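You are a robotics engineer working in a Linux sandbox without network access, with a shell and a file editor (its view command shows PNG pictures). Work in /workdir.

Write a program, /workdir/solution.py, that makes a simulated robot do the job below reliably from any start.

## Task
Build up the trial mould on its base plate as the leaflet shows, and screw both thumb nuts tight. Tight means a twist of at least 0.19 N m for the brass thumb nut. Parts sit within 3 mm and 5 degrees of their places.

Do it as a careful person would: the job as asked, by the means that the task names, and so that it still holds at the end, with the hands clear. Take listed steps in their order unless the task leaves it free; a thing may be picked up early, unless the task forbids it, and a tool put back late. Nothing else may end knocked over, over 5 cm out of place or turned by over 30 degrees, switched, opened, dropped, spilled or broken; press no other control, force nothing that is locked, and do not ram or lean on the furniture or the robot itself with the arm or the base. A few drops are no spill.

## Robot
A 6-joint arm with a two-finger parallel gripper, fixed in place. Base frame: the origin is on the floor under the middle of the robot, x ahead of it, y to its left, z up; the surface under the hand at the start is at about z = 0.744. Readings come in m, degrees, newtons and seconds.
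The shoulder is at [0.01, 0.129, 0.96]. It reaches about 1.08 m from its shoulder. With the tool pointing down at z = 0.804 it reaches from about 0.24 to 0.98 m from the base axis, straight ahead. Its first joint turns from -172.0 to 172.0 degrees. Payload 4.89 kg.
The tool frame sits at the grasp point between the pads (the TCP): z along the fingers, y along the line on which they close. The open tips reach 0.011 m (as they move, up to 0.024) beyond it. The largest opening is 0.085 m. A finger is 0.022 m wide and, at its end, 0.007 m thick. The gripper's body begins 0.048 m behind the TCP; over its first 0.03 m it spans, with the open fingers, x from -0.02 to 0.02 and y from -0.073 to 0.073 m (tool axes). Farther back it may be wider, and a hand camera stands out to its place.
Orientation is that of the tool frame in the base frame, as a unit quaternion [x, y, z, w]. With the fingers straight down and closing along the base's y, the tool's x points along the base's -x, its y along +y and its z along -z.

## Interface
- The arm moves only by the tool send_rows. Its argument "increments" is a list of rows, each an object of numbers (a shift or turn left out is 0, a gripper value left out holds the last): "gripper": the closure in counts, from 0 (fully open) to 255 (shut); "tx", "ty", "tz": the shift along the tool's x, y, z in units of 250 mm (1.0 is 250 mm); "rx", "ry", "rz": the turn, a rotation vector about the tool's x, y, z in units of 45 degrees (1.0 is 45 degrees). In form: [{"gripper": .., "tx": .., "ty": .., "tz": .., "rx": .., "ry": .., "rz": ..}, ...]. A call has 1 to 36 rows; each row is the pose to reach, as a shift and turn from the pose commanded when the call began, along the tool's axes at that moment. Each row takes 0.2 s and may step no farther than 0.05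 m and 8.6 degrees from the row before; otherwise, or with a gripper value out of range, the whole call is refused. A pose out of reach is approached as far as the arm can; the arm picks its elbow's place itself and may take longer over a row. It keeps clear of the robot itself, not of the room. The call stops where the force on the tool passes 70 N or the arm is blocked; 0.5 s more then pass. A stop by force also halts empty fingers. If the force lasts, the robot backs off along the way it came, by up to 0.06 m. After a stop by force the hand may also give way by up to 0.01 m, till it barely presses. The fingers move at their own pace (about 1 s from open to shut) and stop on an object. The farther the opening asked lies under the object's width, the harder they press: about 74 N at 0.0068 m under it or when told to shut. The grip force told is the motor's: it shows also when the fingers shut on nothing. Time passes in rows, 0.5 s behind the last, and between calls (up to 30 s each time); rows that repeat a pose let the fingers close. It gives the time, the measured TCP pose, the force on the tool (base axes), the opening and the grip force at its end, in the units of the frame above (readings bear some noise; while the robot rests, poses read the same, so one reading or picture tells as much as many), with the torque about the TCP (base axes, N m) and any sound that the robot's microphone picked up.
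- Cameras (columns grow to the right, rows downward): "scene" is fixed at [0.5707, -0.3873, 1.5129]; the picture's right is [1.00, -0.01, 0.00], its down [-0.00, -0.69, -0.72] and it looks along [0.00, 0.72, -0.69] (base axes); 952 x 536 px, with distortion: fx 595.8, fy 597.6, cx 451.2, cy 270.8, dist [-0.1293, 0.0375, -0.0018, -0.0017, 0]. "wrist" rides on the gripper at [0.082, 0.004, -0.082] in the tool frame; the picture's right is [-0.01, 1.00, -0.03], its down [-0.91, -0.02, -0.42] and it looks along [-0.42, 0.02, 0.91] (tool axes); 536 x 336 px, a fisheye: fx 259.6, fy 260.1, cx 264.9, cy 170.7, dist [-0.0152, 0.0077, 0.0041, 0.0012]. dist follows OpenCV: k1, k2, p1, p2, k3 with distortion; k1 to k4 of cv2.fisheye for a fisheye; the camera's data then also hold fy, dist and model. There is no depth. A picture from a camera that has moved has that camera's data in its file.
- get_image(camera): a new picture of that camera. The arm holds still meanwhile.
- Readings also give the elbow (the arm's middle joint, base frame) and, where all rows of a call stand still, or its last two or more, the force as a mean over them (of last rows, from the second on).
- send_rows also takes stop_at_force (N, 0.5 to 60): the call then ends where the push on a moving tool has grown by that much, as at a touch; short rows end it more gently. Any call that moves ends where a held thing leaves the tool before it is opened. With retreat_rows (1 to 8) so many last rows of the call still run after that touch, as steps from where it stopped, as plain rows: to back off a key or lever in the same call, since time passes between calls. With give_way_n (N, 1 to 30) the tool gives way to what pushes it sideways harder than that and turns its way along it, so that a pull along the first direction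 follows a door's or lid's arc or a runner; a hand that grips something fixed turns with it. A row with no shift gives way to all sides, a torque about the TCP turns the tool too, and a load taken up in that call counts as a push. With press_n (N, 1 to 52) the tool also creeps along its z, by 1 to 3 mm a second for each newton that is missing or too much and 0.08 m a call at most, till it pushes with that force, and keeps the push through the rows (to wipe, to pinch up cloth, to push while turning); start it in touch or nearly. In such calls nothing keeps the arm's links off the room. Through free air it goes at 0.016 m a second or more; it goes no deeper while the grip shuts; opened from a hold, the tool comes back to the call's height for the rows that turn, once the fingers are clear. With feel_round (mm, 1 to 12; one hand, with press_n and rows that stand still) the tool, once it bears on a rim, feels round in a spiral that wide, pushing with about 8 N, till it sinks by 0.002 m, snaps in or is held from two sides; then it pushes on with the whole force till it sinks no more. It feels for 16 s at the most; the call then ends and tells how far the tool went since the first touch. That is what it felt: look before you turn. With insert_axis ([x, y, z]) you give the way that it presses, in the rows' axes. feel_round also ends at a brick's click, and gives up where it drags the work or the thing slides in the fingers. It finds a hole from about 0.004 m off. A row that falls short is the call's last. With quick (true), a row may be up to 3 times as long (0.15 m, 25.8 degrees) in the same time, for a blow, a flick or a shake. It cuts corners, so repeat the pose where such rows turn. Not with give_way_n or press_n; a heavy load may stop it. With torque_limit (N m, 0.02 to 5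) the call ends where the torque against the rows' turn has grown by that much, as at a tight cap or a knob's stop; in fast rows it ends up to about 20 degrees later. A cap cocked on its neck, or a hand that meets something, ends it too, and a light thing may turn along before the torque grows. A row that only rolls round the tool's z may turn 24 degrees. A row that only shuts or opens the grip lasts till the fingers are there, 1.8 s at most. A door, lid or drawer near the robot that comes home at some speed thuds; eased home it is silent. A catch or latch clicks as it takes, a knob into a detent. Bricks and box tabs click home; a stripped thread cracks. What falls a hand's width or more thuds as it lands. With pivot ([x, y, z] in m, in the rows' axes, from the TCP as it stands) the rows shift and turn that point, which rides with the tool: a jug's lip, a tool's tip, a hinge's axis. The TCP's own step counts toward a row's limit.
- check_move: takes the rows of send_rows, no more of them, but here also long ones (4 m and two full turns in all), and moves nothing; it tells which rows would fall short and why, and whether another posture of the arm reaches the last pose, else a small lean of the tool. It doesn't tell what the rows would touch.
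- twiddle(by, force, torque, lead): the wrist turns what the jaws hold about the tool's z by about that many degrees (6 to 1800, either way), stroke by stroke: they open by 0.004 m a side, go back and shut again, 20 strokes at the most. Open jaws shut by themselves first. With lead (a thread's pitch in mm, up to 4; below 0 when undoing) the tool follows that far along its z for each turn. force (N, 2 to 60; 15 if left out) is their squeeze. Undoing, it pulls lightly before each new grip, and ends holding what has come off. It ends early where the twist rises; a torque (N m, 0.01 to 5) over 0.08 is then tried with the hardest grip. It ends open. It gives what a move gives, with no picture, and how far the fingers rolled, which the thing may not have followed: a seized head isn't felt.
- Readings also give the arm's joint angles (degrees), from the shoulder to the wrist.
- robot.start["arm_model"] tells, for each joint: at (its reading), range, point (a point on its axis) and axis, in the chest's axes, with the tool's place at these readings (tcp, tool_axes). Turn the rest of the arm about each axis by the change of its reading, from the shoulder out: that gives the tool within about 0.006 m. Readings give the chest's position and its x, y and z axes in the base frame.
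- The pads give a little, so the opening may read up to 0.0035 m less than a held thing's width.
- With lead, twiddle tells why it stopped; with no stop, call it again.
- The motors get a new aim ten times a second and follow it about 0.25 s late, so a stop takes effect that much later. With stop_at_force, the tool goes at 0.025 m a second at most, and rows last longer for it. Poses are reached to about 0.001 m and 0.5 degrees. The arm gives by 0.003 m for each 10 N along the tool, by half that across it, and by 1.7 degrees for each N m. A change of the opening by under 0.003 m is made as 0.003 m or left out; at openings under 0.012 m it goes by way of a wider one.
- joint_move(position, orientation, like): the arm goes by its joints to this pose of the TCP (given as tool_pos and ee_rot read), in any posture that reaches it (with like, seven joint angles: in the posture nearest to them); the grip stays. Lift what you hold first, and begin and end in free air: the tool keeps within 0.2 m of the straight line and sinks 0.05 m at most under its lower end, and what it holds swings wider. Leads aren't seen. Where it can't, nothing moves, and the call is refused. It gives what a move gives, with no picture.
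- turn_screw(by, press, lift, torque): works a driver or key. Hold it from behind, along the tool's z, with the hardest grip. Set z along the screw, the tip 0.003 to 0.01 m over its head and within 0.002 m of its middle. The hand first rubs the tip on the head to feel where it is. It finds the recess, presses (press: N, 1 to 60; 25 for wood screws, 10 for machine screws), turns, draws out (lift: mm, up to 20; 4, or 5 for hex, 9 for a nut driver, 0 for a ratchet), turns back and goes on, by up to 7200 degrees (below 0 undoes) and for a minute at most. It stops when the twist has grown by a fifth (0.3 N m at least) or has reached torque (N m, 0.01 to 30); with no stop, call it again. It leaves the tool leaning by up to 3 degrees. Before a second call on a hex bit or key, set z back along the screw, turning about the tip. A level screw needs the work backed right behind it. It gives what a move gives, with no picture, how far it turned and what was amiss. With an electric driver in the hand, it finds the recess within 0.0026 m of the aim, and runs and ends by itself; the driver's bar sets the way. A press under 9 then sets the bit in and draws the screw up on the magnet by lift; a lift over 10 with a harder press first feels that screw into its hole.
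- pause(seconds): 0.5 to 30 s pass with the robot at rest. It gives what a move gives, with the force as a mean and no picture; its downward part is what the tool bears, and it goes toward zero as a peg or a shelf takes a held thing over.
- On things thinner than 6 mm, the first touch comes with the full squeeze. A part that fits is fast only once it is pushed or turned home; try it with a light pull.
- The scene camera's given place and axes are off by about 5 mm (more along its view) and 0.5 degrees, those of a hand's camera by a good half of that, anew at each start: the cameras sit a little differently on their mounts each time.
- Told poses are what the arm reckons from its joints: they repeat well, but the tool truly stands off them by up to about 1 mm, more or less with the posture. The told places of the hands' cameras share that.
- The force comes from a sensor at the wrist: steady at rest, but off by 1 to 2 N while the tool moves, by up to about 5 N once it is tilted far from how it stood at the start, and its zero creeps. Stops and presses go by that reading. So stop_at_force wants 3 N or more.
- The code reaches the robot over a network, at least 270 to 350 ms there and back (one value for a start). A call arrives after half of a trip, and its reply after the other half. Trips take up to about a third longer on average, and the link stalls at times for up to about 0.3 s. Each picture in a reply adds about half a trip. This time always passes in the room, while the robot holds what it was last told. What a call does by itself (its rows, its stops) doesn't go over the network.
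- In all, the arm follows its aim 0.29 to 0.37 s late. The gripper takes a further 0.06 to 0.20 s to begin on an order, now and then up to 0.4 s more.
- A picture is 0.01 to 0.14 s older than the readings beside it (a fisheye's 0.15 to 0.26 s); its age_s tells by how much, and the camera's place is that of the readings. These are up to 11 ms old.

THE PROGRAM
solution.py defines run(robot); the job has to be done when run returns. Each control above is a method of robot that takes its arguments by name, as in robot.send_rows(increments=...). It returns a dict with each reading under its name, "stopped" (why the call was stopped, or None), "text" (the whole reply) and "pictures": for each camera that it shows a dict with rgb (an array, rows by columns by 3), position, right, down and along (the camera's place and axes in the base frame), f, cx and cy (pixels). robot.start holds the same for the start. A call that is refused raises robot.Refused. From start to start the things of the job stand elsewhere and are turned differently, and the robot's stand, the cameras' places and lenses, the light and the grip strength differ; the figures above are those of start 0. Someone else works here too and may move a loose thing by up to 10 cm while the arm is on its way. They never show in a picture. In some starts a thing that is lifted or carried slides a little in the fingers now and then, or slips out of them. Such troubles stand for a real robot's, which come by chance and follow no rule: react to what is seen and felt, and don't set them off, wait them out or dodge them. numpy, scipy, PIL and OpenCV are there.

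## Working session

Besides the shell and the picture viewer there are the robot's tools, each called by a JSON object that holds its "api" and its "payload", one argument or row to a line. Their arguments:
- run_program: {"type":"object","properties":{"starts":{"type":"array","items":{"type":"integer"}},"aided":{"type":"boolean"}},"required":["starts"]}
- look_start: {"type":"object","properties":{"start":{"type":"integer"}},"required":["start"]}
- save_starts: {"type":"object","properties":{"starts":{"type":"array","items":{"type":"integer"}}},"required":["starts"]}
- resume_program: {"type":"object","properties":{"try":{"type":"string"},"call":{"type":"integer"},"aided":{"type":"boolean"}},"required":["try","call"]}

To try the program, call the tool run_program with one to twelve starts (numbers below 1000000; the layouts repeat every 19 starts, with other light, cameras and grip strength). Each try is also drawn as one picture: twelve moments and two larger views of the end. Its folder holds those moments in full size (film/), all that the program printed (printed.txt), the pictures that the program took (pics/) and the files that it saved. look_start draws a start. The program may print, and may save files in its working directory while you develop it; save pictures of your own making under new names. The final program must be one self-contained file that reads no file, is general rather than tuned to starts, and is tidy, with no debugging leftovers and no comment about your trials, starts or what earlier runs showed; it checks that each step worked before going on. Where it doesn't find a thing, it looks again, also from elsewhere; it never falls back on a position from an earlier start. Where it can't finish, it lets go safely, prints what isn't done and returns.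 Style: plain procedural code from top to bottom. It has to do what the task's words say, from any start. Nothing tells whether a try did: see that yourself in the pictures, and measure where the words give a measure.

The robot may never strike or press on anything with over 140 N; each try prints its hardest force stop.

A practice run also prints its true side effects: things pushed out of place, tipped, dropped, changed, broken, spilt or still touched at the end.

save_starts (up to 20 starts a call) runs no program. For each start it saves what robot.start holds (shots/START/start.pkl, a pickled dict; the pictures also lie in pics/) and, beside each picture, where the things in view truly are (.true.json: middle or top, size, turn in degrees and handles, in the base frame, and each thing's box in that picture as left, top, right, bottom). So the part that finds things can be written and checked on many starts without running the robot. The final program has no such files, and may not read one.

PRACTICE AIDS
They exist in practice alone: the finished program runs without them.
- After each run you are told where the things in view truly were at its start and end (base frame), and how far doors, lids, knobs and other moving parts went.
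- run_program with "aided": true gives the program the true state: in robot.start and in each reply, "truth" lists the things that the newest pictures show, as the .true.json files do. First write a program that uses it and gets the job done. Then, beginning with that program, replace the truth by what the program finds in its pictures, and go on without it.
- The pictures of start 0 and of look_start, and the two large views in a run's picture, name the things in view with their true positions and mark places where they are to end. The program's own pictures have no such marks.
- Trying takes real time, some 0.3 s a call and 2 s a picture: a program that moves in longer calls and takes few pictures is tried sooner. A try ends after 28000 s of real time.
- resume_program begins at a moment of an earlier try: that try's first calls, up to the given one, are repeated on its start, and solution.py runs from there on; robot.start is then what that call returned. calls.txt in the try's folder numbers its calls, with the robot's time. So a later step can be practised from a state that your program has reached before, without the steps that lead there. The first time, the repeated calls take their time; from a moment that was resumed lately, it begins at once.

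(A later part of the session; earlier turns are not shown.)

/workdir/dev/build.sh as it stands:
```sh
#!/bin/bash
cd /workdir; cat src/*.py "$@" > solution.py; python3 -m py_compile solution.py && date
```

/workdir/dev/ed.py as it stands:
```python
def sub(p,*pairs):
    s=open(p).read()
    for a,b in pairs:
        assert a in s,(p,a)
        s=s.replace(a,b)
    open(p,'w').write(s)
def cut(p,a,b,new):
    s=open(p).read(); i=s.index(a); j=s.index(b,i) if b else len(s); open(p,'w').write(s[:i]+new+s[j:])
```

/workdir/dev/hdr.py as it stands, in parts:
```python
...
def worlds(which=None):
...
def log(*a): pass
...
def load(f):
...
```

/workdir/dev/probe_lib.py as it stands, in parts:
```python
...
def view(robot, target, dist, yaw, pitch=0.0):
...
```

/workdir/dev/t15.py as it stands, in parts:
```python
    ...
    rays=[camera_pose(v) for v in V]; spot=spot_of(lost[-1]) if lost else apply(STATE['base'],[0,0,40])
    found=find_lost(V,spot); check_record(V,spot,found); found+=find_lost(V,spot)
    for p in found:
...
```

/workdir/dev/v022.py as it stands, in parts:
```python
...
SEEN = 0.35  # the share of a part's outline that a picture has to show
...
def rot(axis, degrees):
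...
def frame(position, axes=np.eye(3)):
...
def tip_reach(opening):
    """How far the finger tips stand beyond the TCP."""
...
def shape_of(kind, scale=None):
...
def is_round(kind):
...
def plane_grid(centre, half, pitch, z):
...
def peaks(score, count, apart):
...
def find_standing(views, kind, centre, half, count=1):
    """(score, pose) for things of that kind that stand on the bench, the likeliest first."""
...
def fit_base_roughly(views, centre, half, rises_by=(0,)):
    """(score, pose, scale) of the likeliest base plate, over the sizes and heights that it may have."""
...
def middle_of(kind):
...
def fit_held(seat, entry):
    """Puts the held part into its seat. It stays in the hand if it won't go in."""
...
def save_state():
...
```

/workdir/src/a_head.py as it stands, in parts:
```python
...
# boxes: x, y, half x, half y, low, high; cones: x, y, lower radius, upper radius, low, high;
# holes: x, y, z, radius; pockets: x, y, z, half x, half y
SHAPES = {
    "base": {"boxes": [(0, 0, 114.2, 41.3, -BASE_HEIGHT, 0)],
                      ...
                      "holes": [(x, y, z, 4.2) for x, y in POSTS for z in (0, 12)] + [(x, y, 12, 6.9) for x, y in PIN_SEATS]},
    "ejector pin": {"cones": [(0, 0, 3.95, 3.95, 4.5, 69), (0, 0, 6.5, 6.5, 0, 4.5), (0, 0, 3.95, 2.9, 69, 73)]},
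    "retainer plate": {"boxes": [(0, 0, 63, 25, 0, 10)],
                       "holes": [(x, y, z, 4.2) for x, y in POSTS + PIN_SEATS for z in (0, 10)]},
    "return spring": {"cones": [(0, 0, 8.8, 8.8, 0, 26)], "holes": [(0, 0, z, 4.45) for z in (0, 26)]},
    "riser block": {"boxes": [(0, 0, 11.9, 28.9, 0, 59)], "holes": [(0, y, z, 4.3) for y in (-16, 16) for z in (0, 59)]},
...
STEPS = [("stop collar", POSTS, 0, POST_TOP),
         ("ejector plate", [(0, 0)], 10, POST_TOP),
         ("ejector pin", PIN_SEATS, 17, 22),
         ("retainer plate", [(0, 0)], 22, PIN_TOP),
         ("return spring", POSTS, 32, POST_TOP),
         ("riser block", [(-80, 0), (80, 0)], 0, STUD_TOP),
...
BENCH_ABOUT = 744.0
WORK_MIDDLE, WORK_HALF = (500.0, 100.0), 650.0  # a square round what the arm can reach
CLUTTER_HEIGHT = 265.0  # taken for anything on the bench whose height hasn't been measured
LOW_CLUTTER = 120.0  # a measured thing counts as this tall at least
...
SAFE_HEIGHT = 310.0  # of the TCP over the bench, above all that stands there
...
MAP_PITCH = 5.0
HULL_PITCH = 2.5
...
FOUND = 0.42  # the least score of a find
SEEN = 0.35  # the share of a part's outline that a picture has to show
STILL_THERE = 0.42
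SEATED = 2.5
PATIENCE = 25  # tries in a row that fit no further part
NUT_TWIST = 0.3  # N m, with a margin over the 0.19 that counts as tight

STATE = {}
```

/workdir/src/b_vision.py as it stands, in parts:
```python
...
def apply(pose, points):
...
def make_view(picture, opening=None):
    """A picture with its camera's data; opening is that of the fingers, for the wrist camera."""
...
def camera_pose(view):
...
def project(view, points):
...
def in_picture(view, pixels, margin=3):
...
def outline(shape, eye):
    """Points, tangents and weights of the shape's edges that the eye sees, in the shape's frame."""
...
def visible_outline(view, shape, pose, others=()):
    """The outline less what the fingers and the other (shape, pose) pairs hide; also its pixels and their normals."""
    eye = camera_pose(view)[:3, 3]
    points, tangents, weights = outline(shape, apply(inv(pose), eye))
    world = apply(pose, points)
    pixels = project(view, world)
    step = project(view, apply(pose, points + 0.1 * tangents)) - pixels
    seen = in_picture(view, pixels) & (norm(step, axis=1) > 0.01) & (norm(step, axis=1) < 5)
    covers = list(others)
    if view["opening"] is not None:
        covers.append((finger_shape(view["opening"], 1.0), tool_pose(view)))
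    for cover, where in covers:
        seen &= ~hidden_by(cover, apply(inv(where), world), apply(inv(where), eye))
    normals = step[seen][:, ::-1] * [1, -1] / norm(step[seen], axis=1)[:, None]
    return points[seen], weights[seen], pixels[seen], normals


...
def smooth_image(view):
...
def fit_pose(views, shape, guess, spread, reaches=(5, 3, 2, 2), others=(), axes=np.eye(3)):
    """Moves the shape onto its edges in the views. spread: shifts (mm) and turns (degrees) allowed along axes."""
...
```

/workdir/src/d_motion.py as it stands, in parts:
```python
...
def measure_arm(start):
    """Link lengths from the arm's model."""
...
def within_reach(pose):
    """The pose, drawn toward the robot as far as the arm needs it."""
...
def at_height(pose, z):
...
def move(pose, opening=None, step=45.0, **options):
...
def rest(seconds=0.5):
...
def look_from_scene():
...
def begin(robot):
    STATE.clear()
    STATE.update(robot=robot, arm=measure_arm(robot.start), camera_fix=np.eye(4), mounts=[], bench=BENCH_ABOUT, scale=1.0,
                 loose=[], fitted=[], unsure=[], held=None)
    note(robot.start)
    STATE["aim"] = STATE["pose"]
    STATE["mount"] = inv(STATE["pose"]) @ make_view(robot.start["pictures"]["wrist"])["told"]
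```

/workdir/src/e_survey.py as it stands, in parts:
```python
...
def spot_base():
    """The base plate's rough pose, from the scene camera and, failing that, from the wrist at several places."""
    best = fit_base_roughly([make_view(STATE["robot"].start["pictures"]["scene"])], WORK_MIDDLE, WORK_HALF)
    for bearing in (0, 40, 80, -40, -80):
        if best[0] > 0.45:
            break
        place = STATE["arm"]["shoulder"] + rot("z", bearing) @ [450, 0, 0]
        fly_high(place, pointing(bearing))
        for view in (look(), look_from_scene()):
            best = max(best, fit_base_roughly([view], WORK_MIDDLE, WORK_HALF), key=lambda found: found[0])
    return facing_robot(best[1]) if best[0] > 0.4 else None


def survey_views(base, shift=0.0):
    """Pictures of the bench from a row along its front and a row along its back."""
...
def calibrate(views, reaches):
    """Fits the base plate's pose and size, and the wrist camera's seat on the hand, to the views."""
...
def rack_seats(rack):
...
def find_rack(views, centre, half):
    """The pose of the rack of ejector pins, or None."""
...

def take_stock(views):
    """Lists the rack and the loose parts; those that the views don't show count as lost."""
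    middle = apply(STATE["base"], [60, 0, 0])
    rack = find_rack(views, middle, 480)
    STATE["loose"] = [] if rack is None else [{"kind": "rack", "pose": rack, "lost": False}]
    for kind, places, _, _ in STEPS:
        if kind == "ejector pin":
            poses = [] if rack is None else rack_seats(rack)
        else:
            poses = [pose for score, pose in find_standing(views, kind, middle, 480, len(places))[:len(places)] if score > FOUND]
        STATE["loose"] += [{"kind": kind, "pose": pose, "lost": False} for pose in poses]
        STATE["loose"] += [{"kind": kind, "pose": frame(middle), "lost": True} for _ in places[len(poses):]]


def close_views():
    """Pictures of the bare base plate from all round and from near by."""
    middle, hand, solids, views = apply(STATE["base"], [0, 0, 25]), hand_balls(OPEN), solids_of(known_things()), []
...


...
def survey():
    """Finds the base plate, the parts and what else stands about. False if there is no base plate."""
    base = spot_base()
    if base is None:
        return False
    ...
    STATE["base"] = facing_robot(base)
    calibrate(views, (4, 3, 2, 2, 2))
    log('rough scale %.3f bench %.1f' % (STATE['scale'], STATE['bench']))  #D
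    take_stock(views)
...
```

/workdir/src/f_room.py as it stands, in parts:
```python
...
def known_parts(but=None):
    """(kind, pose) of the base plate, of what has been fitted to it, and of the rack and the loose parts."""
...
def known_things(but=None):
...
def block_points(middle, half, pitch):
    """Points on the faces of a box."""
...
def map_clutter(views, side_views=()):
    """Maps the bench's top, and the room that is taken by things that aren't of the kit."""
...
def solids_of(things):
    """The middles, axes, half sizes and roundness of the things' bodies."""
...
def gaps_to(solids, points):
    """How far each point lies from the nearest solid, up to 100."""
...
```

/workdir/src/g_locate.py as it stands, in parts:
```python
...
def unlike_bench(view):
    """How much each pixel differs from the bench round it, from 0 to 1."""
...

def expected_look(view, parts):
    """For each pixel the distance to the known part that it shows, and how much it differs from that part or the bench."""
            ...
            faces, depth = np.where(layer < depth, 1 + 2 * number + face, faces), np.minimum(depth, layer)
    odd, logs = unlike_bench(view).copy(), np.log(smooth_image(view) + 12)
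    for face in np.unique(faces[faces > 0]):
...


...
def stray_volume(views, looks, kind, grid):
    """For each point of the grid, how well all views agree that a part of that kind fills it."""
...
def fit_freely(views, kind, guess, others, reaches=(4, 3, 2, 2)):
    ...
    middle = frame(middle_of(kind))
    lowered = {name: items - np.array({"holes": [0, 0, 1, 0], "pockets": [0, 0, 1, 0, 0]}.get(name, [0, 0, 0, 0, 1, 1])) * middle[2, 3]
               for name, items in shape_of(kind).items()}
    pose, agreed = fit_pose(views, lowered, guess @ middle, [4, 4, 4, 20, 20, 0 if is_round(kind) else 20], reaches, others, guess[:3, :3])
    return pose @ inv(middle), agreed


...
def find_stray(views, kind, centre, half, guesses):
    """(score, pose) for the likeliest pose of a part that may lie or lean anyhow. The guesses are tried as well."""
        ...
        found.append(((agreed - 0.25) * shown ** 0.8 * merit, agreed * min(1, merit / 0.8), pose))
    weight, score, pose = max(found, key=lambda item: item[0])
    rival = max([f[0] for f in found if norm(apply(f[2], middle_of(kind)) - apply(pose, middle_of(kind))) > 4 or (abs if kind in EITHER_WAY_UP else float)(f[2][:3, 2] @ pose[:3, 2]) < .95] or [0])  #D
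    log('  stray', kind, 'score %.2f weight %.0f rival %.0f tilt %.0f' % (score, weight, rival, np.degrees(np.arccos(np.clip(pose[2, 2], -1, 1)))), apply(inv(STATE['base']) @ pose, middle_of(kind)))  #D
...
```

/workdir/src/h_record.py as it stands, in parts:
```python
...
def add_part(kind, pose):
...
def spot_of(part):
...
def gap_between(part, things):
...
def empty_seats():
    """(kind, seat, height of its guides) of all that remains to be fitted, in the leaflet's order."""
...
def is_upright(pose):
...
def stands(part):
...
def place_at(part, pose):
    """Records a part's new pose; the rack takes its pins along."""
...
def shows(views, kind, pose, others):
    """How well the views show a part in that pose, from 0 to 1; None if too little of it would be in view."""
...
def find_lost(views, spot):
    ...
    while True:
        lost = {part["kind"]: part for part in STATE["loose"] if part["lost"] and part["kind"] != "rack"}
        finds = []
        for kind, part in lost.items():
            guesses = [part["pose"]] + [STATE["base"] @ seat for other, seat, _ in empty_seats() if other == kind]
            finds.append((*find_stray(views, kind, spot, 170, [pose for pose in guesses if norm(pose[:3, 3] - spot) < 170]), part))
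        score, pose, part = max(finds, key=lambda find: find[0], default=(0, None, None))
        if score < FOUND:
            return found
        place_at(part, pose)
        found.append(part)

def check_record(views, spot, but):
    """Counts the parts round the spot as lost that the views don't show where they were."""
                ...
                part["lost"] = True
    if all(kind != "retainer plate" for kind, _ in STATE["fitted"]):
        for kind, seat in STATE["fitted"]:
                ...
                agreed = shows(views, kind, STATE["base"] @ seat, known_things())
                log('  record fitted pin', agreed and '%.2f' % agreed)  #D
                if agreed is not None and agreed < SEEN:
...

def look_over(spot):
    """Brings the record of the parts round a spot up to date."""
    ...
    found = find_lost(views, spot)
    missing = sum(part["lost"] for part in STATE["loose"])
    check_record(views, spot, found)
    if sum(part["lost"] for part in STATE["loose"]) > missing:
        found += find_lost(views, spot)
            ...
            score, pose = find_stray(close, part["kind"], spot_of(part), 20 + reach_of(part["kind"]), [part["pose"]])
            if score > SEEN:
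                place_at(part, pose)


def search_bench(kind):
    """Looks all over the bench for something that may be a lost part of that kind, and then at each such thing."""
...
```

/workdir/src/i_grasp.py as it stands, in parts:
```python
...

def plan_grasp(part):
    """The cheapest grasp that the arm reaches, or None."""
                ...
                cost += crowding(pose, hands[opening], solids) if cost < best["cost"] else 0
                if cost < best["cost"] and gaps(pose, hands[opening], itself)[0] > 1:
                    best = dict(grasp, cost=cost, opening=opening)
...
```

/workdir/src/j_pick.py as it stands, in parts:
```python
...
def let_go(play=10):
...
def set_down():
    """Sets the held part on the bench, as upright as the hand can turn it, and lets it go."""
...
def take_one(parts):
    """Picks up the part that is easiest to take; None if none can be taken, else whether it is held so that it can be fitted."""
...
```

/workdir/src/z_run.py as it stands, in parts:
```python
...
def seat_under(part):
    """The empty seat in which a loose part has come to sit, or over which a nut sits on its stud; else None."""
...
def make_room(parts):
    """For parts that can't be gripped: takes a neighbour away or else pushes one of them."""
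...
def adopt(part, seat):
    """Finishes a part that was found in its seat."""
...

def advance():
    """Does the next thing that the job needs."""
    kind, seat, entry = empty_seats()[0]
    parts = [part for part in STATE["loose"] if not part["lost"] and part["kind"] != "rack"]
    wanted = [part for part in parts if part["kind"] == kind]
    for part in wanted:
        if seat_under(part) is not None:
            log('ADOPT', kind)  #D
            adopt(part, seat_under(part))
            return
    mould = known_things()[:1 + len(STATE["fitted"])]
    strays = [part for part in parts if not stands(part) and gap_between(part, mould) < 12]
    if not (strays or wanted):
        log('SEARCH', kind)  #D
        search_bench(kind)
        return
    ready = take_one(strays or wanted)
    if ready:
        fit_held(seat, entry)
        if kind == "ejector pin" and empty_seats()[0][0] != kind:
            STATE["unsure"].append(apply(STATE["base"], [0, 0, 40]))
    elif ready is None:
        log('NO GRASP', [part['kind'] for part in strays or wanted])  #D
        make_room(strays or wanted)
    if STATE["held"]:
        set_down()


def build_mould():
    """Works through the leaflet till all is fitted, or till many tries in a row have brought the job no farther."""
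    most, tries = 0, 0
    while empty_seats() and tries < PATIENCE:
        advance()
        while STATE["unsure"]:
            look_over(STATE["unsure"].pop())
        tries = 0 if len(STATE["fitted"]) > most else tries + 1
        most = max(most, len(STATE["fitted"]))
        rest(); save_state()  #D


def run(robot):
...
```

```bash
cd /workdir && cat > /tmp/e.py <<'E'
exec(open('dev/ed.py').read())
sub('src/a_head.py',
 ('# holes: x, y, z, radius; pockets: x, y, z, half x, half y\n','# holes: x, y, z, radius; pockets: x, y, z, half x, half y; flank: how much of a lying part\'s radius is lost in shade\n'),
 ('(0, 0, 3.95, 2.9, 69, 73)]},','(0, 0, 3.95, 2.9, 69, 73)],\n                    "flank": 1.0},'),
 ('for z in (0, 26)]},','for z in (0, 26)],\n                      "flank": 0.6},'),
 ('PATIENCE = 25  # tries in a row that fit no further part\n','PATIENCE = 30  # tries in a row that fit no further part\nSEARCHES = 4  # of the whole bench among these tries\n'))
sub('src/b_vision.py',
 ('''    eye = camera_pose(view)[:3, 3]
    points, tangents, weights = outline(''','''    eye = camera_pose(view)[:3, 3]
    if "flank" in shape:
        shape = dict(shape, cones=shape["cones"] - shape["flank"] * (1 - pose[2, 2] ** 2) * np.array([0, 0, 1, 1, 0, 0]))
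    points, tangents, weights = outline('''))
cut('src/g_locate.py','    lowered = {name','    pose, agreed = fit_pose(views, lowered','''    heights = {"boxes": [0, 0, 0, 0, 1, 1], "cones": [0, 0, 0, 0, 1, 1], "holes": [0, 0, 1, 0], "pockets": [0, 0, 1, 0, 0]}
    lowered = {name: items - middle[2, 3] * np.array(heights.get(name, 0)) for name, items in shape_of(kind).items()}
''')
sub('src/g_locate.py',
 ('def expected_look(view, parts):','''def clutter_mask(view):
    cells = np.argwhere(STATE["map"]["clutter"] == 0)[:, [1, 0, 2]]
    pixels, mask = project(view, STATE["map"]["corner"] + MAP_PITCH * cells), np.zeros(view["rgb"].shape[:2], np.float32)
    mask[tuple(np.rint(pixels[in_picture(view, pixels, 0), ::-1]).astype(int).T)] = 1
    return cv2.dilate(mask, np.ones((9, 9)))


def expected_look(view, parts):'''),
 ('odd, logs = unlike_bench(view).copy(), np.log(smooth_image(view) + 12)','odd, logs = unlike_bench(view) * (1 - 0.55 * clutter_mask(view)), np.log(smooth_image(view) + 12)'),
 ('''    weight, score, pose = max(found, key=lambda item: item[0])
''','''    _, score, pose = max(found, key=lambda item: item[0])
    weight = _  #D
'''))
cut('src/e_survey.py','def take_stock','def close_views','''def lost_parts(kind=None):
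    return [part for part in STATE["loose"] if part["lost"] and kind in (None, part["kind"])]


def take_stock(views, half):
    """Records the lost things that the views show standing within so far of the base plate."""
    middle = apply(STATE["base"], [60, 0, 0])
    for rack in lost_parts("rack"):
        found = find_rack(views, middle, half)
        for part, pose in zip([rack] + lost_parts("ejector pin"), [] if found is None else [found] + rack_seats(found)):
            part.update(pose=pose, lost=False)
    for kind, places, _, _ in STEPS:
        if kind != "ejector pin" and lost_parts(kind):
            for score, pose in find_standing(views, kind, middle, half, len(places)):
                if score > FOUND and lost_parts(kind) and gaps_to(solids_of(known_things()), pose[None, :3, 3])[0] > 3:
                    lost_parts(kind)[0].update(pose=pose, lost=False)


def find_kit(views):
    """Lists the rack and the parts anew; those that the views don't show count as lost."""
    kinds = ["rack"] + [kind for kind, places, _, _ in STEPS for _ in places]
    STATE["loose"] = [{"kind": kind, "pose": STATE["base"], "lost": True} for kind in kinds]
    take_stock(views, KIT_HALF)


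''')
sub('src/a_head.py',('CLUTTER_HEIGHT = 265.0','KIT_HALF, SEARCH_HALF = 480.0, 620.0  # how far round the base plate parts are looked for, at first and when missing\nCLUTTER_HEIGHT = 265.0'))
sub('src/e_survey.py',
 ('fit_base_roughly([make_view(STATE["robot"].start["pictures"]["scene"])], WORK_MIDDLE','fit_base_roughly([look_from_scene()], WORK_MIDDLE'),
 ('''    base = spot_base()
''','''    STATE.update(camera_fix=np.eye(4), bench=BENCH_ABOUT, scale=1.0)
    base = spot_base()
'''),
 ('''    calibrate(views, (4, 3, 2, 2, 2))
''','''    calibrate(views, (4, 3, 2, 2, 2))
'''),
 ('''    take_stock(views)
    map_clutter(views)
''','''    find_kit(views)
    map_clutter(views)
'''),
 ('''    take_stock(views)
    map_clutter(views + close''','''    find_kit(views)
    if lost_parts():
        log('RESURVEY', [part['kind'] for part in lost_parts()])  #D
        views += survey_views(STATE["base"], 80)
        take_stock(views, SEARCH_HALF)
    map_clutter(views + close'''))
sub('src/d_motion.py',('''    STATE.update(robot=robot, arm=measure_arm(robot.start), camera_fix=np.eye(4), mounts=[], bench=BENCH_ABOUT, scale=1.0,
                 loose=[], fitted=[], unsure=[], held=None)''','''    STATE.update(robot=robot, arm=measure_arm(robot.start), mounts=[], loose=[], fitted=[], unsure=[], held=None)'''))
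sub('src/h_record.py',
 ('''        lost = {part["kind"]: part for part in STATE["loose"] if part["lost"] and part["kind"] != "rack"}
        finds = []
        for kind, part in lost.items():
''','''        finds = []
        for kind, part in {part["kind"]: part for part in lost_parts() if part["kind"] != "rack"}.items():
'''),
 ('''            finds.append((*find_stray(views, kind, spot, 170, [pose for pose in guesses if norm(pose[:3, 3] - spot) < 170]), part))
        score, pose, part = max(finds, key=lambda find: find[0], default=(0, None, None))
        if score < FOUND:
            return found
''','''            score, pose = find_stray(views, kind, spot, 170, [pose for pose in guesses if norm(pose[:3, 3] - spot) < 170])
            if score > (FOUND if is_round(kind) else FOUND + 0.1):
                finds.append((score, pose, part))
        if not finds:
            return found
        _, pose, part = max(finds, key=lambda find: find[0])
'''),
 ('missing = sum(part["lost"] for part in STATE["loose"])','missing = len(lost_parts())'),
 ('''    check_record(views, spot, found)
    if sum(part["lost"] for part in STATE["loose"]) > missing:''','''    check_loose(views, spot, found)
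    check_fitted(views, spot)
    if len(lost_parts()) > missing:'''),
 ('def check_record(','def check_loose('))
cut('src/h_record.py','    if all(kind != "retainer plate"','def look_over','''

def check_fitted(views, spot):
    """Counts the fitted parts that nothing holds down as lost, if the views don't show them in their seats."""
    retained = any(kind == "retainer plate" for kind, _ in STATE["fitted"])
    for kind, seat in STATE["fitted"]:
        place = STATE["base"] @ seat
        if kind in (("core insert", "leader pin") if retained else ("ejector pin",)) and norm(place[:3, 3] - spot) < 200:
            agreed = shows(views, kind, place, known_things())
            log('  record fitted', kind, agreed and '%.2f' % agreed)  #D
            if agreed is not None and agreed < IN_SEAT:
                STATE["fitted"] = [item for item in STATE["fitted"] if item[1] is not seat]
                add_part(kind, place)["lost"] = True


''')
sub('src/a_head.py',('STILL_THERE = 0.42\n','STILL_THERE, IN_SEAT = 0.42, 0.32  # the same for a loose part and for a fitted one, seen from all round\n'))
cut('src/h_record.py','def search_bench',None,'''def odd_spots(views, kind):
    """The places on the bench that look most as if a part of that kind lay there."""
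    grid = plane_grid(STATE["base"][:2, 3], WORK_HALF, HULL_PITCH, STATE["bench"])
    looks = [expected_look(view, known_parts()) for view in views]
    filled = np.max([stray_volume(views, looks, kind, grid + [0, 0, z]) for z in (4, 10, 22)], axis=0) ** 3
    stands_out = cv2.GaussianBlur(filled, (0, 0), 1.5) - 0.7 * cv2.GaussianBlur(filled, (0, 0), 25)
    return [grid[top] for top in peaks(stands_out, 4, 81)]


def search_bench(kind):
    """Looks all over the bench for a lost part of that kind, and then more closely at the mould and at whatever may be it."""
    views = survey_views(STATE["base"], len(STATE["mounts"]) * 37 % 100 - 50)
    missing = len(lost_parts(kind))
    take_stock(views, SEARCH_HALF)
    for spot in odd_spots(views, kind) + [apply(STATE["base"], [0, 0, 40])]:
        if len(lost_parts(kind)) >= missing:
            look_over(spot)


''')
cut('src/z_run.py','def advance',None,'''def advance():
    """Does the next thing that the job needs. False if that was to search the bench."""
    kind, seat, entry = empty_seats()[0]
    parts = [part for part in STATE["loose"] if not part["lost"] and part["kind"] != "rack"]
    wanted = [part for part in parts if part["kind"] == kind]
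    for part in wanted:
        if seat_under(part) is not None:
            log('ADOPT', kind)  #D
            adopt(part, seat_under(part))
            return True
    mould = known_things()[:1 + len(STATE["fitted"])]
    in_the_way = [part for part in parts if not stands(part) and gap_between(part, mould) < 12]
    if not (in_the_way or wanted):
        log('SEARCH', kind)  #D
        search_bench(kind)
        return False
    ready = take_one(in_the_way or wanted)
    if ready:
        fit_held(seat, entry)
        if kind.endswith("pin") and all(other != kind for other, _, _ in empty_seats()):
            STATE["unsure"].append(apply(STATE["base"], [0, 0, seat[2, 3] + 20]))
    elif ready is None:
        log('NO GRASP', [part['kind'] for part in in_the_way or wanted])  #D
        make_room(in_the_way or wanted)
    return True


def clear_up():
    """Empties the hand, and looks at the places where something may have changed."""
    if STATE["held"]:
        set_down()
    while STATE["unsure"]:
        look_over(STATE["unsure"].pop())


def build_mould():
    """Works through the leaflet till all is fitted, or till many tries in a row have brought the job no farther."""
    most = tries = searches = 0
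    while empty_seats() and tries < PATIENCE and searches < SEARCHES:
        tries += 1
        try:
            if not (STATE["held"] or advance()):
                searches += 1
            clear_up()
        except STATE["robot"].Refused as refusal:
            print("A move was refused:", refusal)
        if len(STATE["fitted"]) > most:
            most, tries, searches = len(STATE["fitted"]), 0, 0
        rest(); save_state()  #D


def withdraw():
    """Lowers what may still be held till it touches, lets it go there, and takes the hand clear."""
    if STATE["held"]:
        move(at_height(STATE["aim"], STATE["bench"]), step=5, stop_at_force=4)
    if STATE["held"]:
        let_go()
    move(within_reach(at_height(STATE["aim"], max(STATE["aim"][2, 3], STATE["bench"] + SAFE_HEIGHT))))


def run(robot):
    begin(robot)
    if survey() or survey():
        rest(); save_state()  #D
        build_mould()
    else:
        print("The base plate wasn't found.")
    withdraw()
    if empty_seats():
        print("Not fitted:", ", ".join(kind for kind, _, _ in empty_seats()))
''')
sub('dev/t15.py',('check_record(V,spot,found)','check_loose(V,spot,found); check_fitted(V,spot)'))
E
python3 /tmp/e.py && dev/build.sh && cat > dev/t20.py <<'E'
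from hdr import *
import hdr
hdr.log=lambda *a: print(*a,end='; ')
for run in sorted(glob.glob('/workdir/runs/023_*')):
    fs=sorted(glob.glob(run+'/k*round310.pkl'))
    for i in range(0,len(fs)-3,4):
        load(fs[i][14:])
        if len(STATE['fitted'])<14: continue
        views=[load(f[14:]) for f in fs[i:i+4]]
        c=np.mean([camera_pose(v)[:3,3]+310*camera_pose(v)[:3,2] for v in views],0)
        check_fitted(views,c); print()
E
cd dev; OMP_NUM_THREADS=1 python3 t20.py | sed 's/record fitted//g'; ls ../runs/023_start138 | grep -A14 "hover_retainer\|sight_retainer" | head -8; ls ../runs/023_start144 | grep -A3 "sight_riser" | head -4
```

```text
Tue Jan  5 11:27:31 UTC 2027
   core insert 0.68;    core insert 0.71; 
   core insert 0.66; 
   core insert 0.59;    core insert 0.60; 
   core insert 0.62; 
   core insert 0.58;    core insert 0.58; 



   core insert 0.63;    core insert 0.61; 
   core insert 0.61;    core insert 0.67; 
   core insert 0.67; 
   core insert 0.64;    core insert 0.65; 

   core insert 0.60;    core insert 0.58; 
   core insert 0.71;    core insert 0.69; 
   core insert 0.79;    core insert 0.78; 
   core insert 0.58;    core insert 0.59; 
k127_sight_retainer_plate.pkl
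k128_sight_retainer_plate.pkl
k129_round310.pkl
k130_round310.pkl
k131_round310.pkl
k132_round310.pkl
k133_round310.pkl
k134_round310.pkl
k250_sight_riser_block.pkl
k251_sight_riser_block.pkl
k252_round310.pkl
k253_round310.pkl
```

```bash
cd /workdir/dev && (OMP_NUM_THREADS=1 python3 t15.py 023_start138/129 023_start144/252 023_start144/37 | grep -v "record [^f]" | cut -c1-150) & cd /workdir/dev; cat > t21.py <<'E'
from hdr import *
rng=np.random.default_rng(1)
for d in worlds(range(0,19,2)):
    out=[]
    for kind in ('stop collar','return spring','leader pin','thumb nut'):
        p=[p for p in STATE['loose'] if p['kind']==kind][rng.integers(2)]; p['lost']=True
        sp=odd_spots(d['views'],kind); p['lost']=False
        r=[i for i,s in enumerate(sp) if norm((s-spot_of(p))[:2])<60]; out.append((r[:1],len(sp)))
    print(d['k'],out,flush=True)
E
OMP_NUM_THREADS=1 python3 t21.py; wait
```

```text
0 [([0], 4), ([0], 4), ([0], 4), ([0], 4)]
2 [([0], 4), ([0], 4), ([0], 4), ([0], 4)]
4 [([0], 4), ([0], 4), ([0], 4), ([0], 4)]
== 023_start138/129
  stray retainer plate score 0.81 weight 215 rival 15 tilt 180 [-46.76 108.88 -12.32]
  record fitted ejector pin 0.49
  record fitted ejector pin 0.24
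  record fitted ejector pin 0.53
  record fitted ejector pin 0.53
  stray ejector pin score 0.38 weight 12 rival 8 tilt 134 [  8.11 -42.17  15.31]
retainer plate  True ('1', array([-83.07,  -0.  ,   0.  ]), array([-0., -1., -0.])) 0s
== 023_start144/252
  stray riser block score 0.16 weight 4 rival 3 tilt 89 [-220.48 -125.39   34.4 ]
  stray riser block score 0.23 weight 7 rival 2 tilt 44 [-70.1  223.36  27.7 ]
== 023_start144/37
  stray ejector pin score 0.64 weight 44 rival 40 tilt 90 [ 53.95 -11.63  29.  ]
ejector pin  False ('270', array([114.44, -36.  ,   0.  ]), array([ 0.48, -0.88, -0.  ])) 1s
6 [([1], 4), ([0], 4), ([0], 4), ([0], 4)]
8 [([0], 4), ([0], 4), ([0], 4), ([0], 4)]
10 [([0], 4), ([0], 4), ([0], 4), ([0], 4)]
12 [([0], 4), ([0], 4), ([0], 4), ([0], 4)]
14 [([0], 4), ([0], 4), ([0], 4), ([0], 4)]
16 [([0], 4), ([0], 4), ([0], 4), ([0], 4)]
18 [([0], 4), ([0], 4), ([0], 4), ([0], 4)]
```

View /workdir/v/a.png

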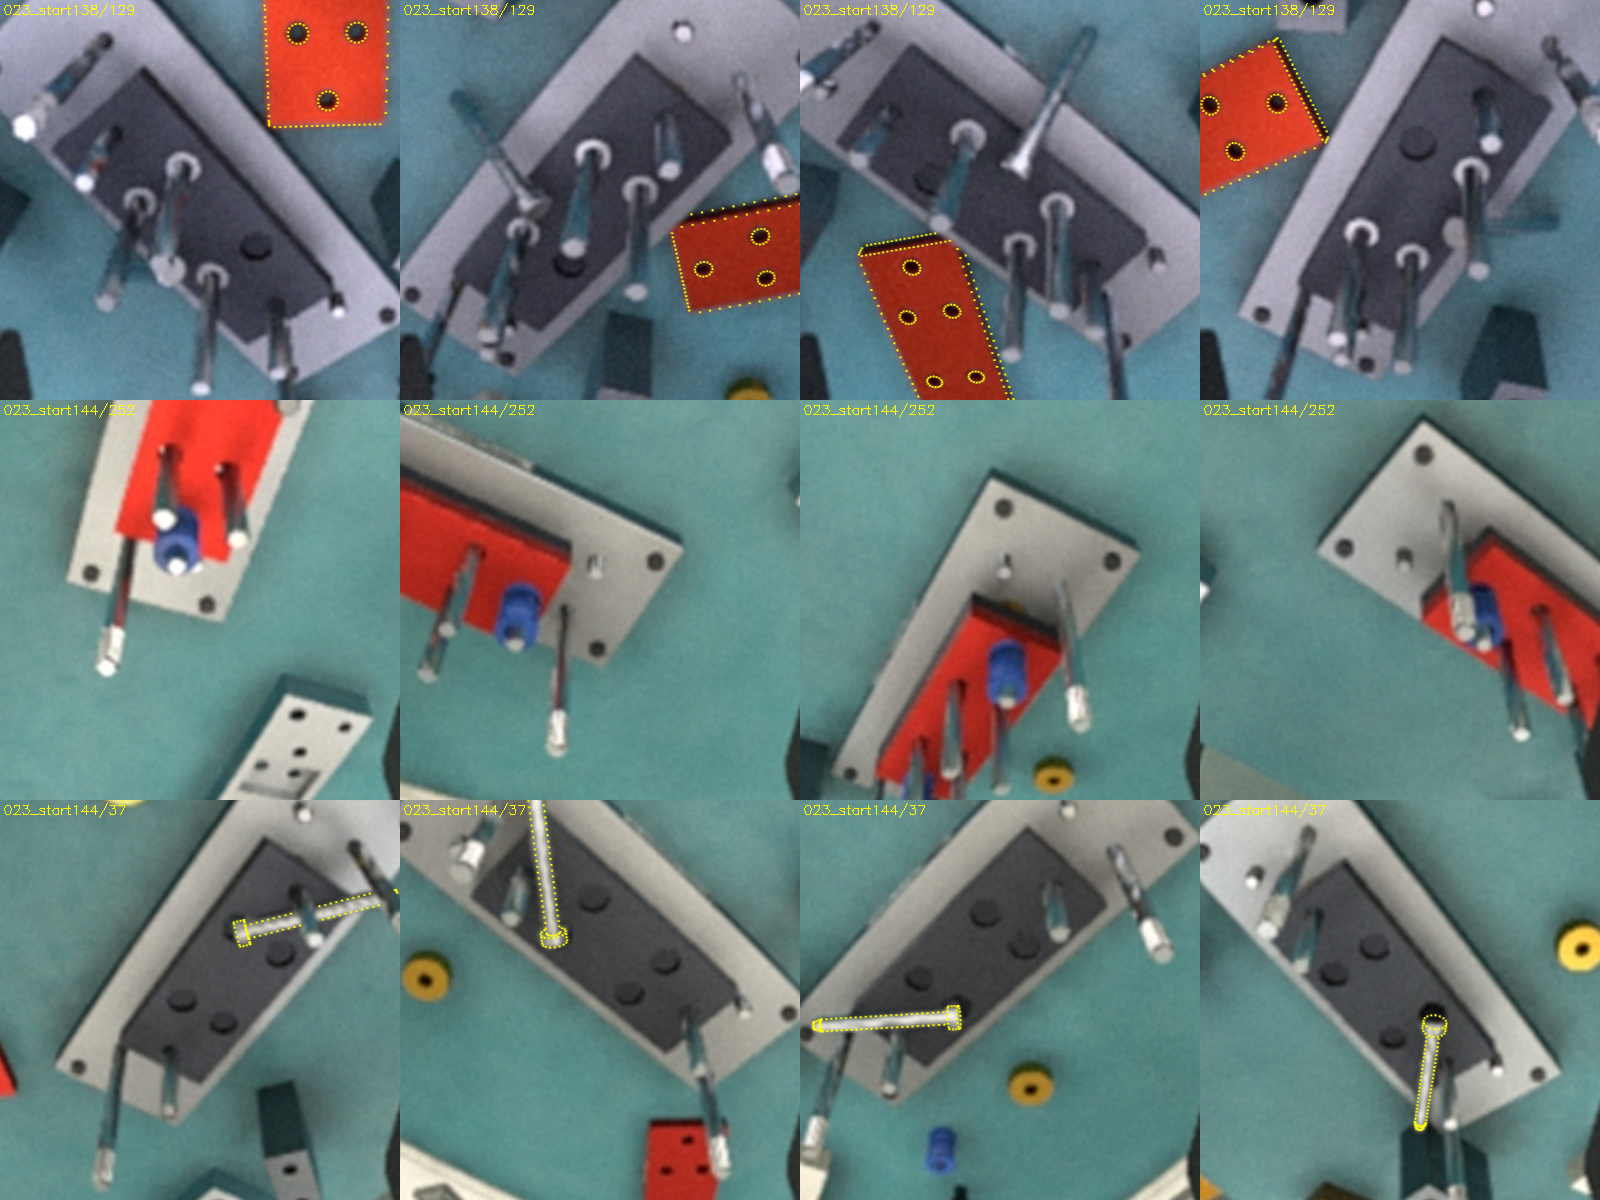

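```bash
cd /workdir && cat > /tmp/e.py <<'E'
exec(open('dev/ed.py').read())
sub('src/i_grasp.py',
 ('def plan_grasp(part):','''def shuts_freely(grasp, solids):
    """Whether the pads meet nothing else on their way to the part."""
    pad = block_points([0, 0, tip_reach(grasp["width"]) - 20], [12, 0.01, 19], 3)
    pads = np.vstack([pad + [0, side * (grasp["width"] / 2 + 1.5), 0] for side in (-1, 1)])
    return gaps_to(solids, apply(grasp["pose"], pads)).min() > 0


def plan_grasp(part):'''),
 ('itself)[0] > 1:','itself)[0] > 1 and shuts_freely(grasp, solids):'))
sub('src/h_record.py',
 ('score > (FOUND if is_round(kind) else FOUND + 0.1)','score > (SEEN if is_round(kind) and not is_upright(pose) else FOUND + 0.06)'),
 ('''            if score > SEEN:
                place_at(part, pose)''','''            if score > FOUND - 0.02:
                place_at(part, pose)'''))
E
python3 /tmp/e.py && cat > dev/p9.py <<'E'

def run(robot):
    """dev only: turns parts over on purpose and then stands them up again"""
    global way_down, grasp_choices
    begin(robot); survey(); rest(); save_state()
    _way_down, _grasp_choices = way_down, grasp_choices
    def wrong_way(kind, held, width, points):
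        if kind == 'thumb nut':
            F = frame(2 * middle_of(kind), rot('x', 180))
        else:
            F = frame(middle_of(kind), rot('y', 90)) @ frame(-middle_of(kind))
        c, tool, rest_ = _way_down(kind, held @ F, width, apply(inv(F), points))
        return c, tool, None if rest_ is None else rest_ @ inv(F)
    for kind in ('thumb nut', 'stop collar', 'core insert', 'ejector plate'):
        def nearest():
            ps = [p for p in STATE['loose'] if p['kind'] == kind and not p['lost'] and not p.get('other')]
            return min(ps, key=lambda p: norm(p['pose'][:2, 3])) if ps else None
        first = nearest()
        for p in STATE['loose']:
            if p['kind'] == kind and p is not first: p['other'] = True
        if kind == 'ejector plate':
            def wrong_way(kind, held, width, points):
                F = frame(2 * middle_of(kind), rot('x', 180))
                c, tool, rest_ = _way_down(kind, held @ F, width, apply(inv(F), points))
                return c, tool, None if rest_ is None else rest_ @ inv(F)
        for phase in (0, 1):
            way_down = _way_down if phase else wrong_way
            grasp_choices = _grasp_choices if phase else (lambda part, plain: _grasp_choices(part, False))
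            for _ in range(5):
                p = nearest()
                if p is None: search_bench(kind); p = nearest()
                if p is None: break
                log('PHASE', phase, kind, 'up %.2f' % p['pose'][2, 2])
                if (stands(p) if phase else p['pose'][2, 2] < (-0.9 if kind in ('thumb nut', 'ejector plate') else 0.3)): break
                if take_one([p]) is None: log('NO GRASP'); break
                if STATE['held']: STATE['held']['sure'] = False
                clear_up()
    withdraw()
E
dev/build.sh dev/dbg.py dev/p9.py
```

```text
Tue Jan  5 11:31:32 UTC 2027
```

{"api": "run_program", "payload": {
  "starts": [0,1,3]
}}

```text
start 0: the program ran to its end; ended at 1183 s after 473 calls; force stops 0; side effects: none; picture: runs/024_start0/film.png
truly, at the start (base frame, m): black ejector plate middle [0.362, 0.584, 0.75], turned -37.0 degrees; red retainer plate middle [0.447, 0.707, 0.749], turned 40.0 degrees; silver core plate middle [0.313, 0.488, 0.755], turned 132.0 degrees; ejector pin middle [0.736, 0.281, 0.793], turned 93.0 degrees; ejector pin middle [0.766, 0.263, 0.793], turned 162.0 degrees; ejector pin middle [0.796, 0.245, 0.793], turned 74.0 degrees; ejector pin middle [0.826, 0.227, 0.793], turned 97.0 degrees; brass stop collar middle [0.751, 0.012, 0.749], turned 4.0 degrees; blue return spring middle [0.677, 0.478, 0.758], turned 135.0 degrees; grey riser block middle [0.529, 0.632, 0.775], turned 171.0 degrees; copper core insert middle [0.908, 0.113, 0.755], turned -110.0 degrees; black leader pin middle [0.888, 0.296, 0.769], turned 161.0 degrees; brass stop collar middle [0.646, 0.259, 0.749], turned -18.0 degrees; blue return spring middle [0.495, 0.223, 0.758], turned -99.0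 degrees; grey riser block middle [0.52, 0.302, 0.775], turned 56.0 degrees; copper core insert middle [0.706, 0.144, 0.755], turned 73.0 degrees
truly, at the end (base frame, m): black ejector plate middle [0.155, 0.654, 0.75], turned -90.0 degrees; red retainer plate middle [0.447, 0.707, 0.749], turned 40.0 degrees; silver core plate middle [0.313, 0.488, 0.755], turned 132.0 degrees; ejector pin middle [0.736, 0.281, 0.793], turned 93.0 degrees; ejector pin middle [0.766, 0.263, 0.793], turned 162.0 degrees; ejector pin middle [0.796, 0.245, 0.793], turned 74.0 degrees; ejector pin middle [0.826, 0.227, 0.793], turned 97.0 degrees; brass stop collar middle [0.751, 0.012, 0.749], turned 4.0 degrees; blue return spring middle [0.677, 0.478, 0.758], turned 135.0 degrees; grey riser block middle [0.529, 0.632, 0.775], turned 171.0 degrees; copper core insert middle [0.908, 0.113, 0.755], turned -110.0 degrees; black leader pin middle [0.888, 0.296, 0.769], turned 161.0 degrees; brass stop collar middle [0.694, 0.397, 0.749], turned 137.0 degrees; blue return spring middle [0.495, 0.223, 0.758], turned -99.0 degrees; grey riser block middle [0.52, 0.302, 0.775], turned 56.0 degrees; copper core insert middle [0.776, 0.095, 0.755], turned 120.0 degrees

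start 1: the program ran to its end; ended at 1062 s after 422 calls; force stops 0; side effects: none; picture: runs/024_start1/film.png
truly, at the start (base frame, m): black ejector plate middle [0.366, 0.722, 0.738], turned -18.0 degrees; red retainer plate middle [0.34, 0.526, 0.737], turned -44.0 degrees; silver core plate middle [0.636, 0.658, 0.742], turned 135.0 degrees; ejector pin middle [0.789, 0.372, 0.78], turned 68.0 degrees; ejector pin middle [0.811, 0.345, 0.78], turned -146.0 degrees; ejector pin middle [0.832, 0.318, 0.78], turned -81.0 degrees; ejector pin middle [0.853, 0.291, 0.78], turned 174.0 degrees; brass stop collar middle [0.762, 0.082, 0.737], turned 178.0 degrees; blue return spring middle [0.552, 0.261, 0.745], turned -78.0 degrees; grey riser block middle [0.503, 0.643, 0.761], turned 140.0 degrees; copper core insert middle [0.741, 0.512, 0.742], turned -20.0 degrees; black leader pin middle [0.525, 0.388, 0.756], turned -73.0 degrees; brass stop collar middle [0.635, 0.147, 0.737], turned -160.0 degrees; blue return spring middle [0.648, 0.273, 0.745], turned 122.0 degrees; grey riser block middle [0.473, 0.571, 0.761], turned 96.0 degrees; copper core insert middle [0.79, 0.173, 0.742], turned 76.0 degrees
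truly, at the end (base frame, m): black ejector plate middle [0.268, 0.699, 0.738], turned -30.0 degrees; red retainer plate middle [0.34, 0.526, 0.737], turned -44.0 degrees; silver core plate middle [0.636, 0.658, 0.742], turned 135.0 degrees; ejector pin middle [0.789, 0.372, 0.78], turned 68.0 degrees; ejector pin middle [0.811, 0.345, 0.78], turned -146.0 degrees; ejector pin middle [0.832, 0.318, 0.78], turned -81.0 degrees; ejector pin middle [0.853, 0.291, 0.78], turned 174.0 degrees; brass stop collar middle [0.762, 0.082, 0.737], turned 178.0 degrees; blue return spring middle [0.552, 0.261, 0.745], turned -78.0 degrees; grey riser block middle [0.503, 0.643, 0.761], turned 140.0 degrees; copper core insert middle [0.741, 0.512, 0.742], turned -20.0 degrees; black leader pin middle [0.525, 0.388, 0.756], turned -73.0 degrees; brass stop collar middle [0.707, 0.199, 0.737], turned 115.0 degrees; blue return spring middle [0.648, 0.273, 0.745], turned 122.0 degrees; grey riser block middle [0.473, 0.571, 0.761], turned 96.0 degrees; copper core insert middle [0.788, 0.16, 0.742], turned 90.0 degrees

start 3: the program ran to its end; ended at 1037 s after 403 calls; force stops 0; side effects: none; picture: runs/024_start3/film.png
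truly, at the start (base frame, m): black ejector plate middle [0.705, 0.653, 0.752], turned 161.0 degrees; red retainer plate middle [0.401, 0.563, 0.751], turned -114.0 degrees; silver core plate middle [0.325, 0.721, 0.756], turned 42.0 degrees; ejector pin middle [0.772, 0.471, 0.797], turned -148.0 degrees; ejector pin middle [0.801, 0.449, 0.797], turned 0.0 degrees; ejector pin middle [0.83, 0.426, 0.797], turned -34.0 degrees; ejector pin middle [0.859, 0.403, 0.797], turned 141.0 degrees; brass stop collar middle [0.714, 0.436, 0.751], turned 55.0 degrees; blue return spring middle [0.783, 0.141, 0.759], turned 139.0 degrees; grey riser block middle [0.518, 0.379, 0.777], turned -56.0 degrees; copper core insert middle [0.665, 0.242, 0.757], turned -10.0 degrees; black leader pin middle [0.819, 0.573, 0.771], turned -79.0 degrees; brass stop collar middle [0.84, 0.185, 0.751], turned 34.0 degrees; blue return spring middle [0.735, 0.344, 0.759], turned 53.0 degrees; grey riser block middle [0.551, 0.291, 0.777], turned -77.0 degrees; copper core insert middle [0.599, 0.383, 0.757], turned -46.0 degrees
truly, at the end (base frame, m): black ejector plate middle [1.014, 0.261, 0.752], turned -120.0 degrees; red retainer plate middle [0.401, 0.563, 0.751], turned -114.0 degrees; silver core plate middle [0.325, 0.721, 0.756], turned 42.0 degrees; ejector pin middle [0.772, 0.471, 0.797], turned -148.0 degrees; ejector pin middle [0.801, 0.449, 0.797], turned 0.0 degrees; ejector pin middle [0.83, 0.426, 0.797], turned -34.0 degrees; ejector pin middle [0.859, 0.403, 0.797], turned 141.0 degrees; brass stop collar middle [0.494, 0.722, 0.751], turned 96.0 degrees; blue return spring middle [0.783, 0.141, 0.759], turned 139.0 degrees; grey riser block middle [0.518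, 0.379, 0.777], turned -56.0 degrees; copper core insert middle [0.715, 0.262, 0.757], turned -120.0 degrees; black leader pin middle [0.819, 0.573, 0.771], turned -79.0 degrees; brass stop collar middle [0.84, 0.185, 0.751], turned 34.0 degrees; blue return spring middle [0.735, 0.344, 0.759], turned 53.0 degrees; grey riser block middle [0.551, 0.291, 0.777], turned -77.0 degrees; copper core insert middle [0.599, 0.383, 0.757], turned -46.0 degrees
```

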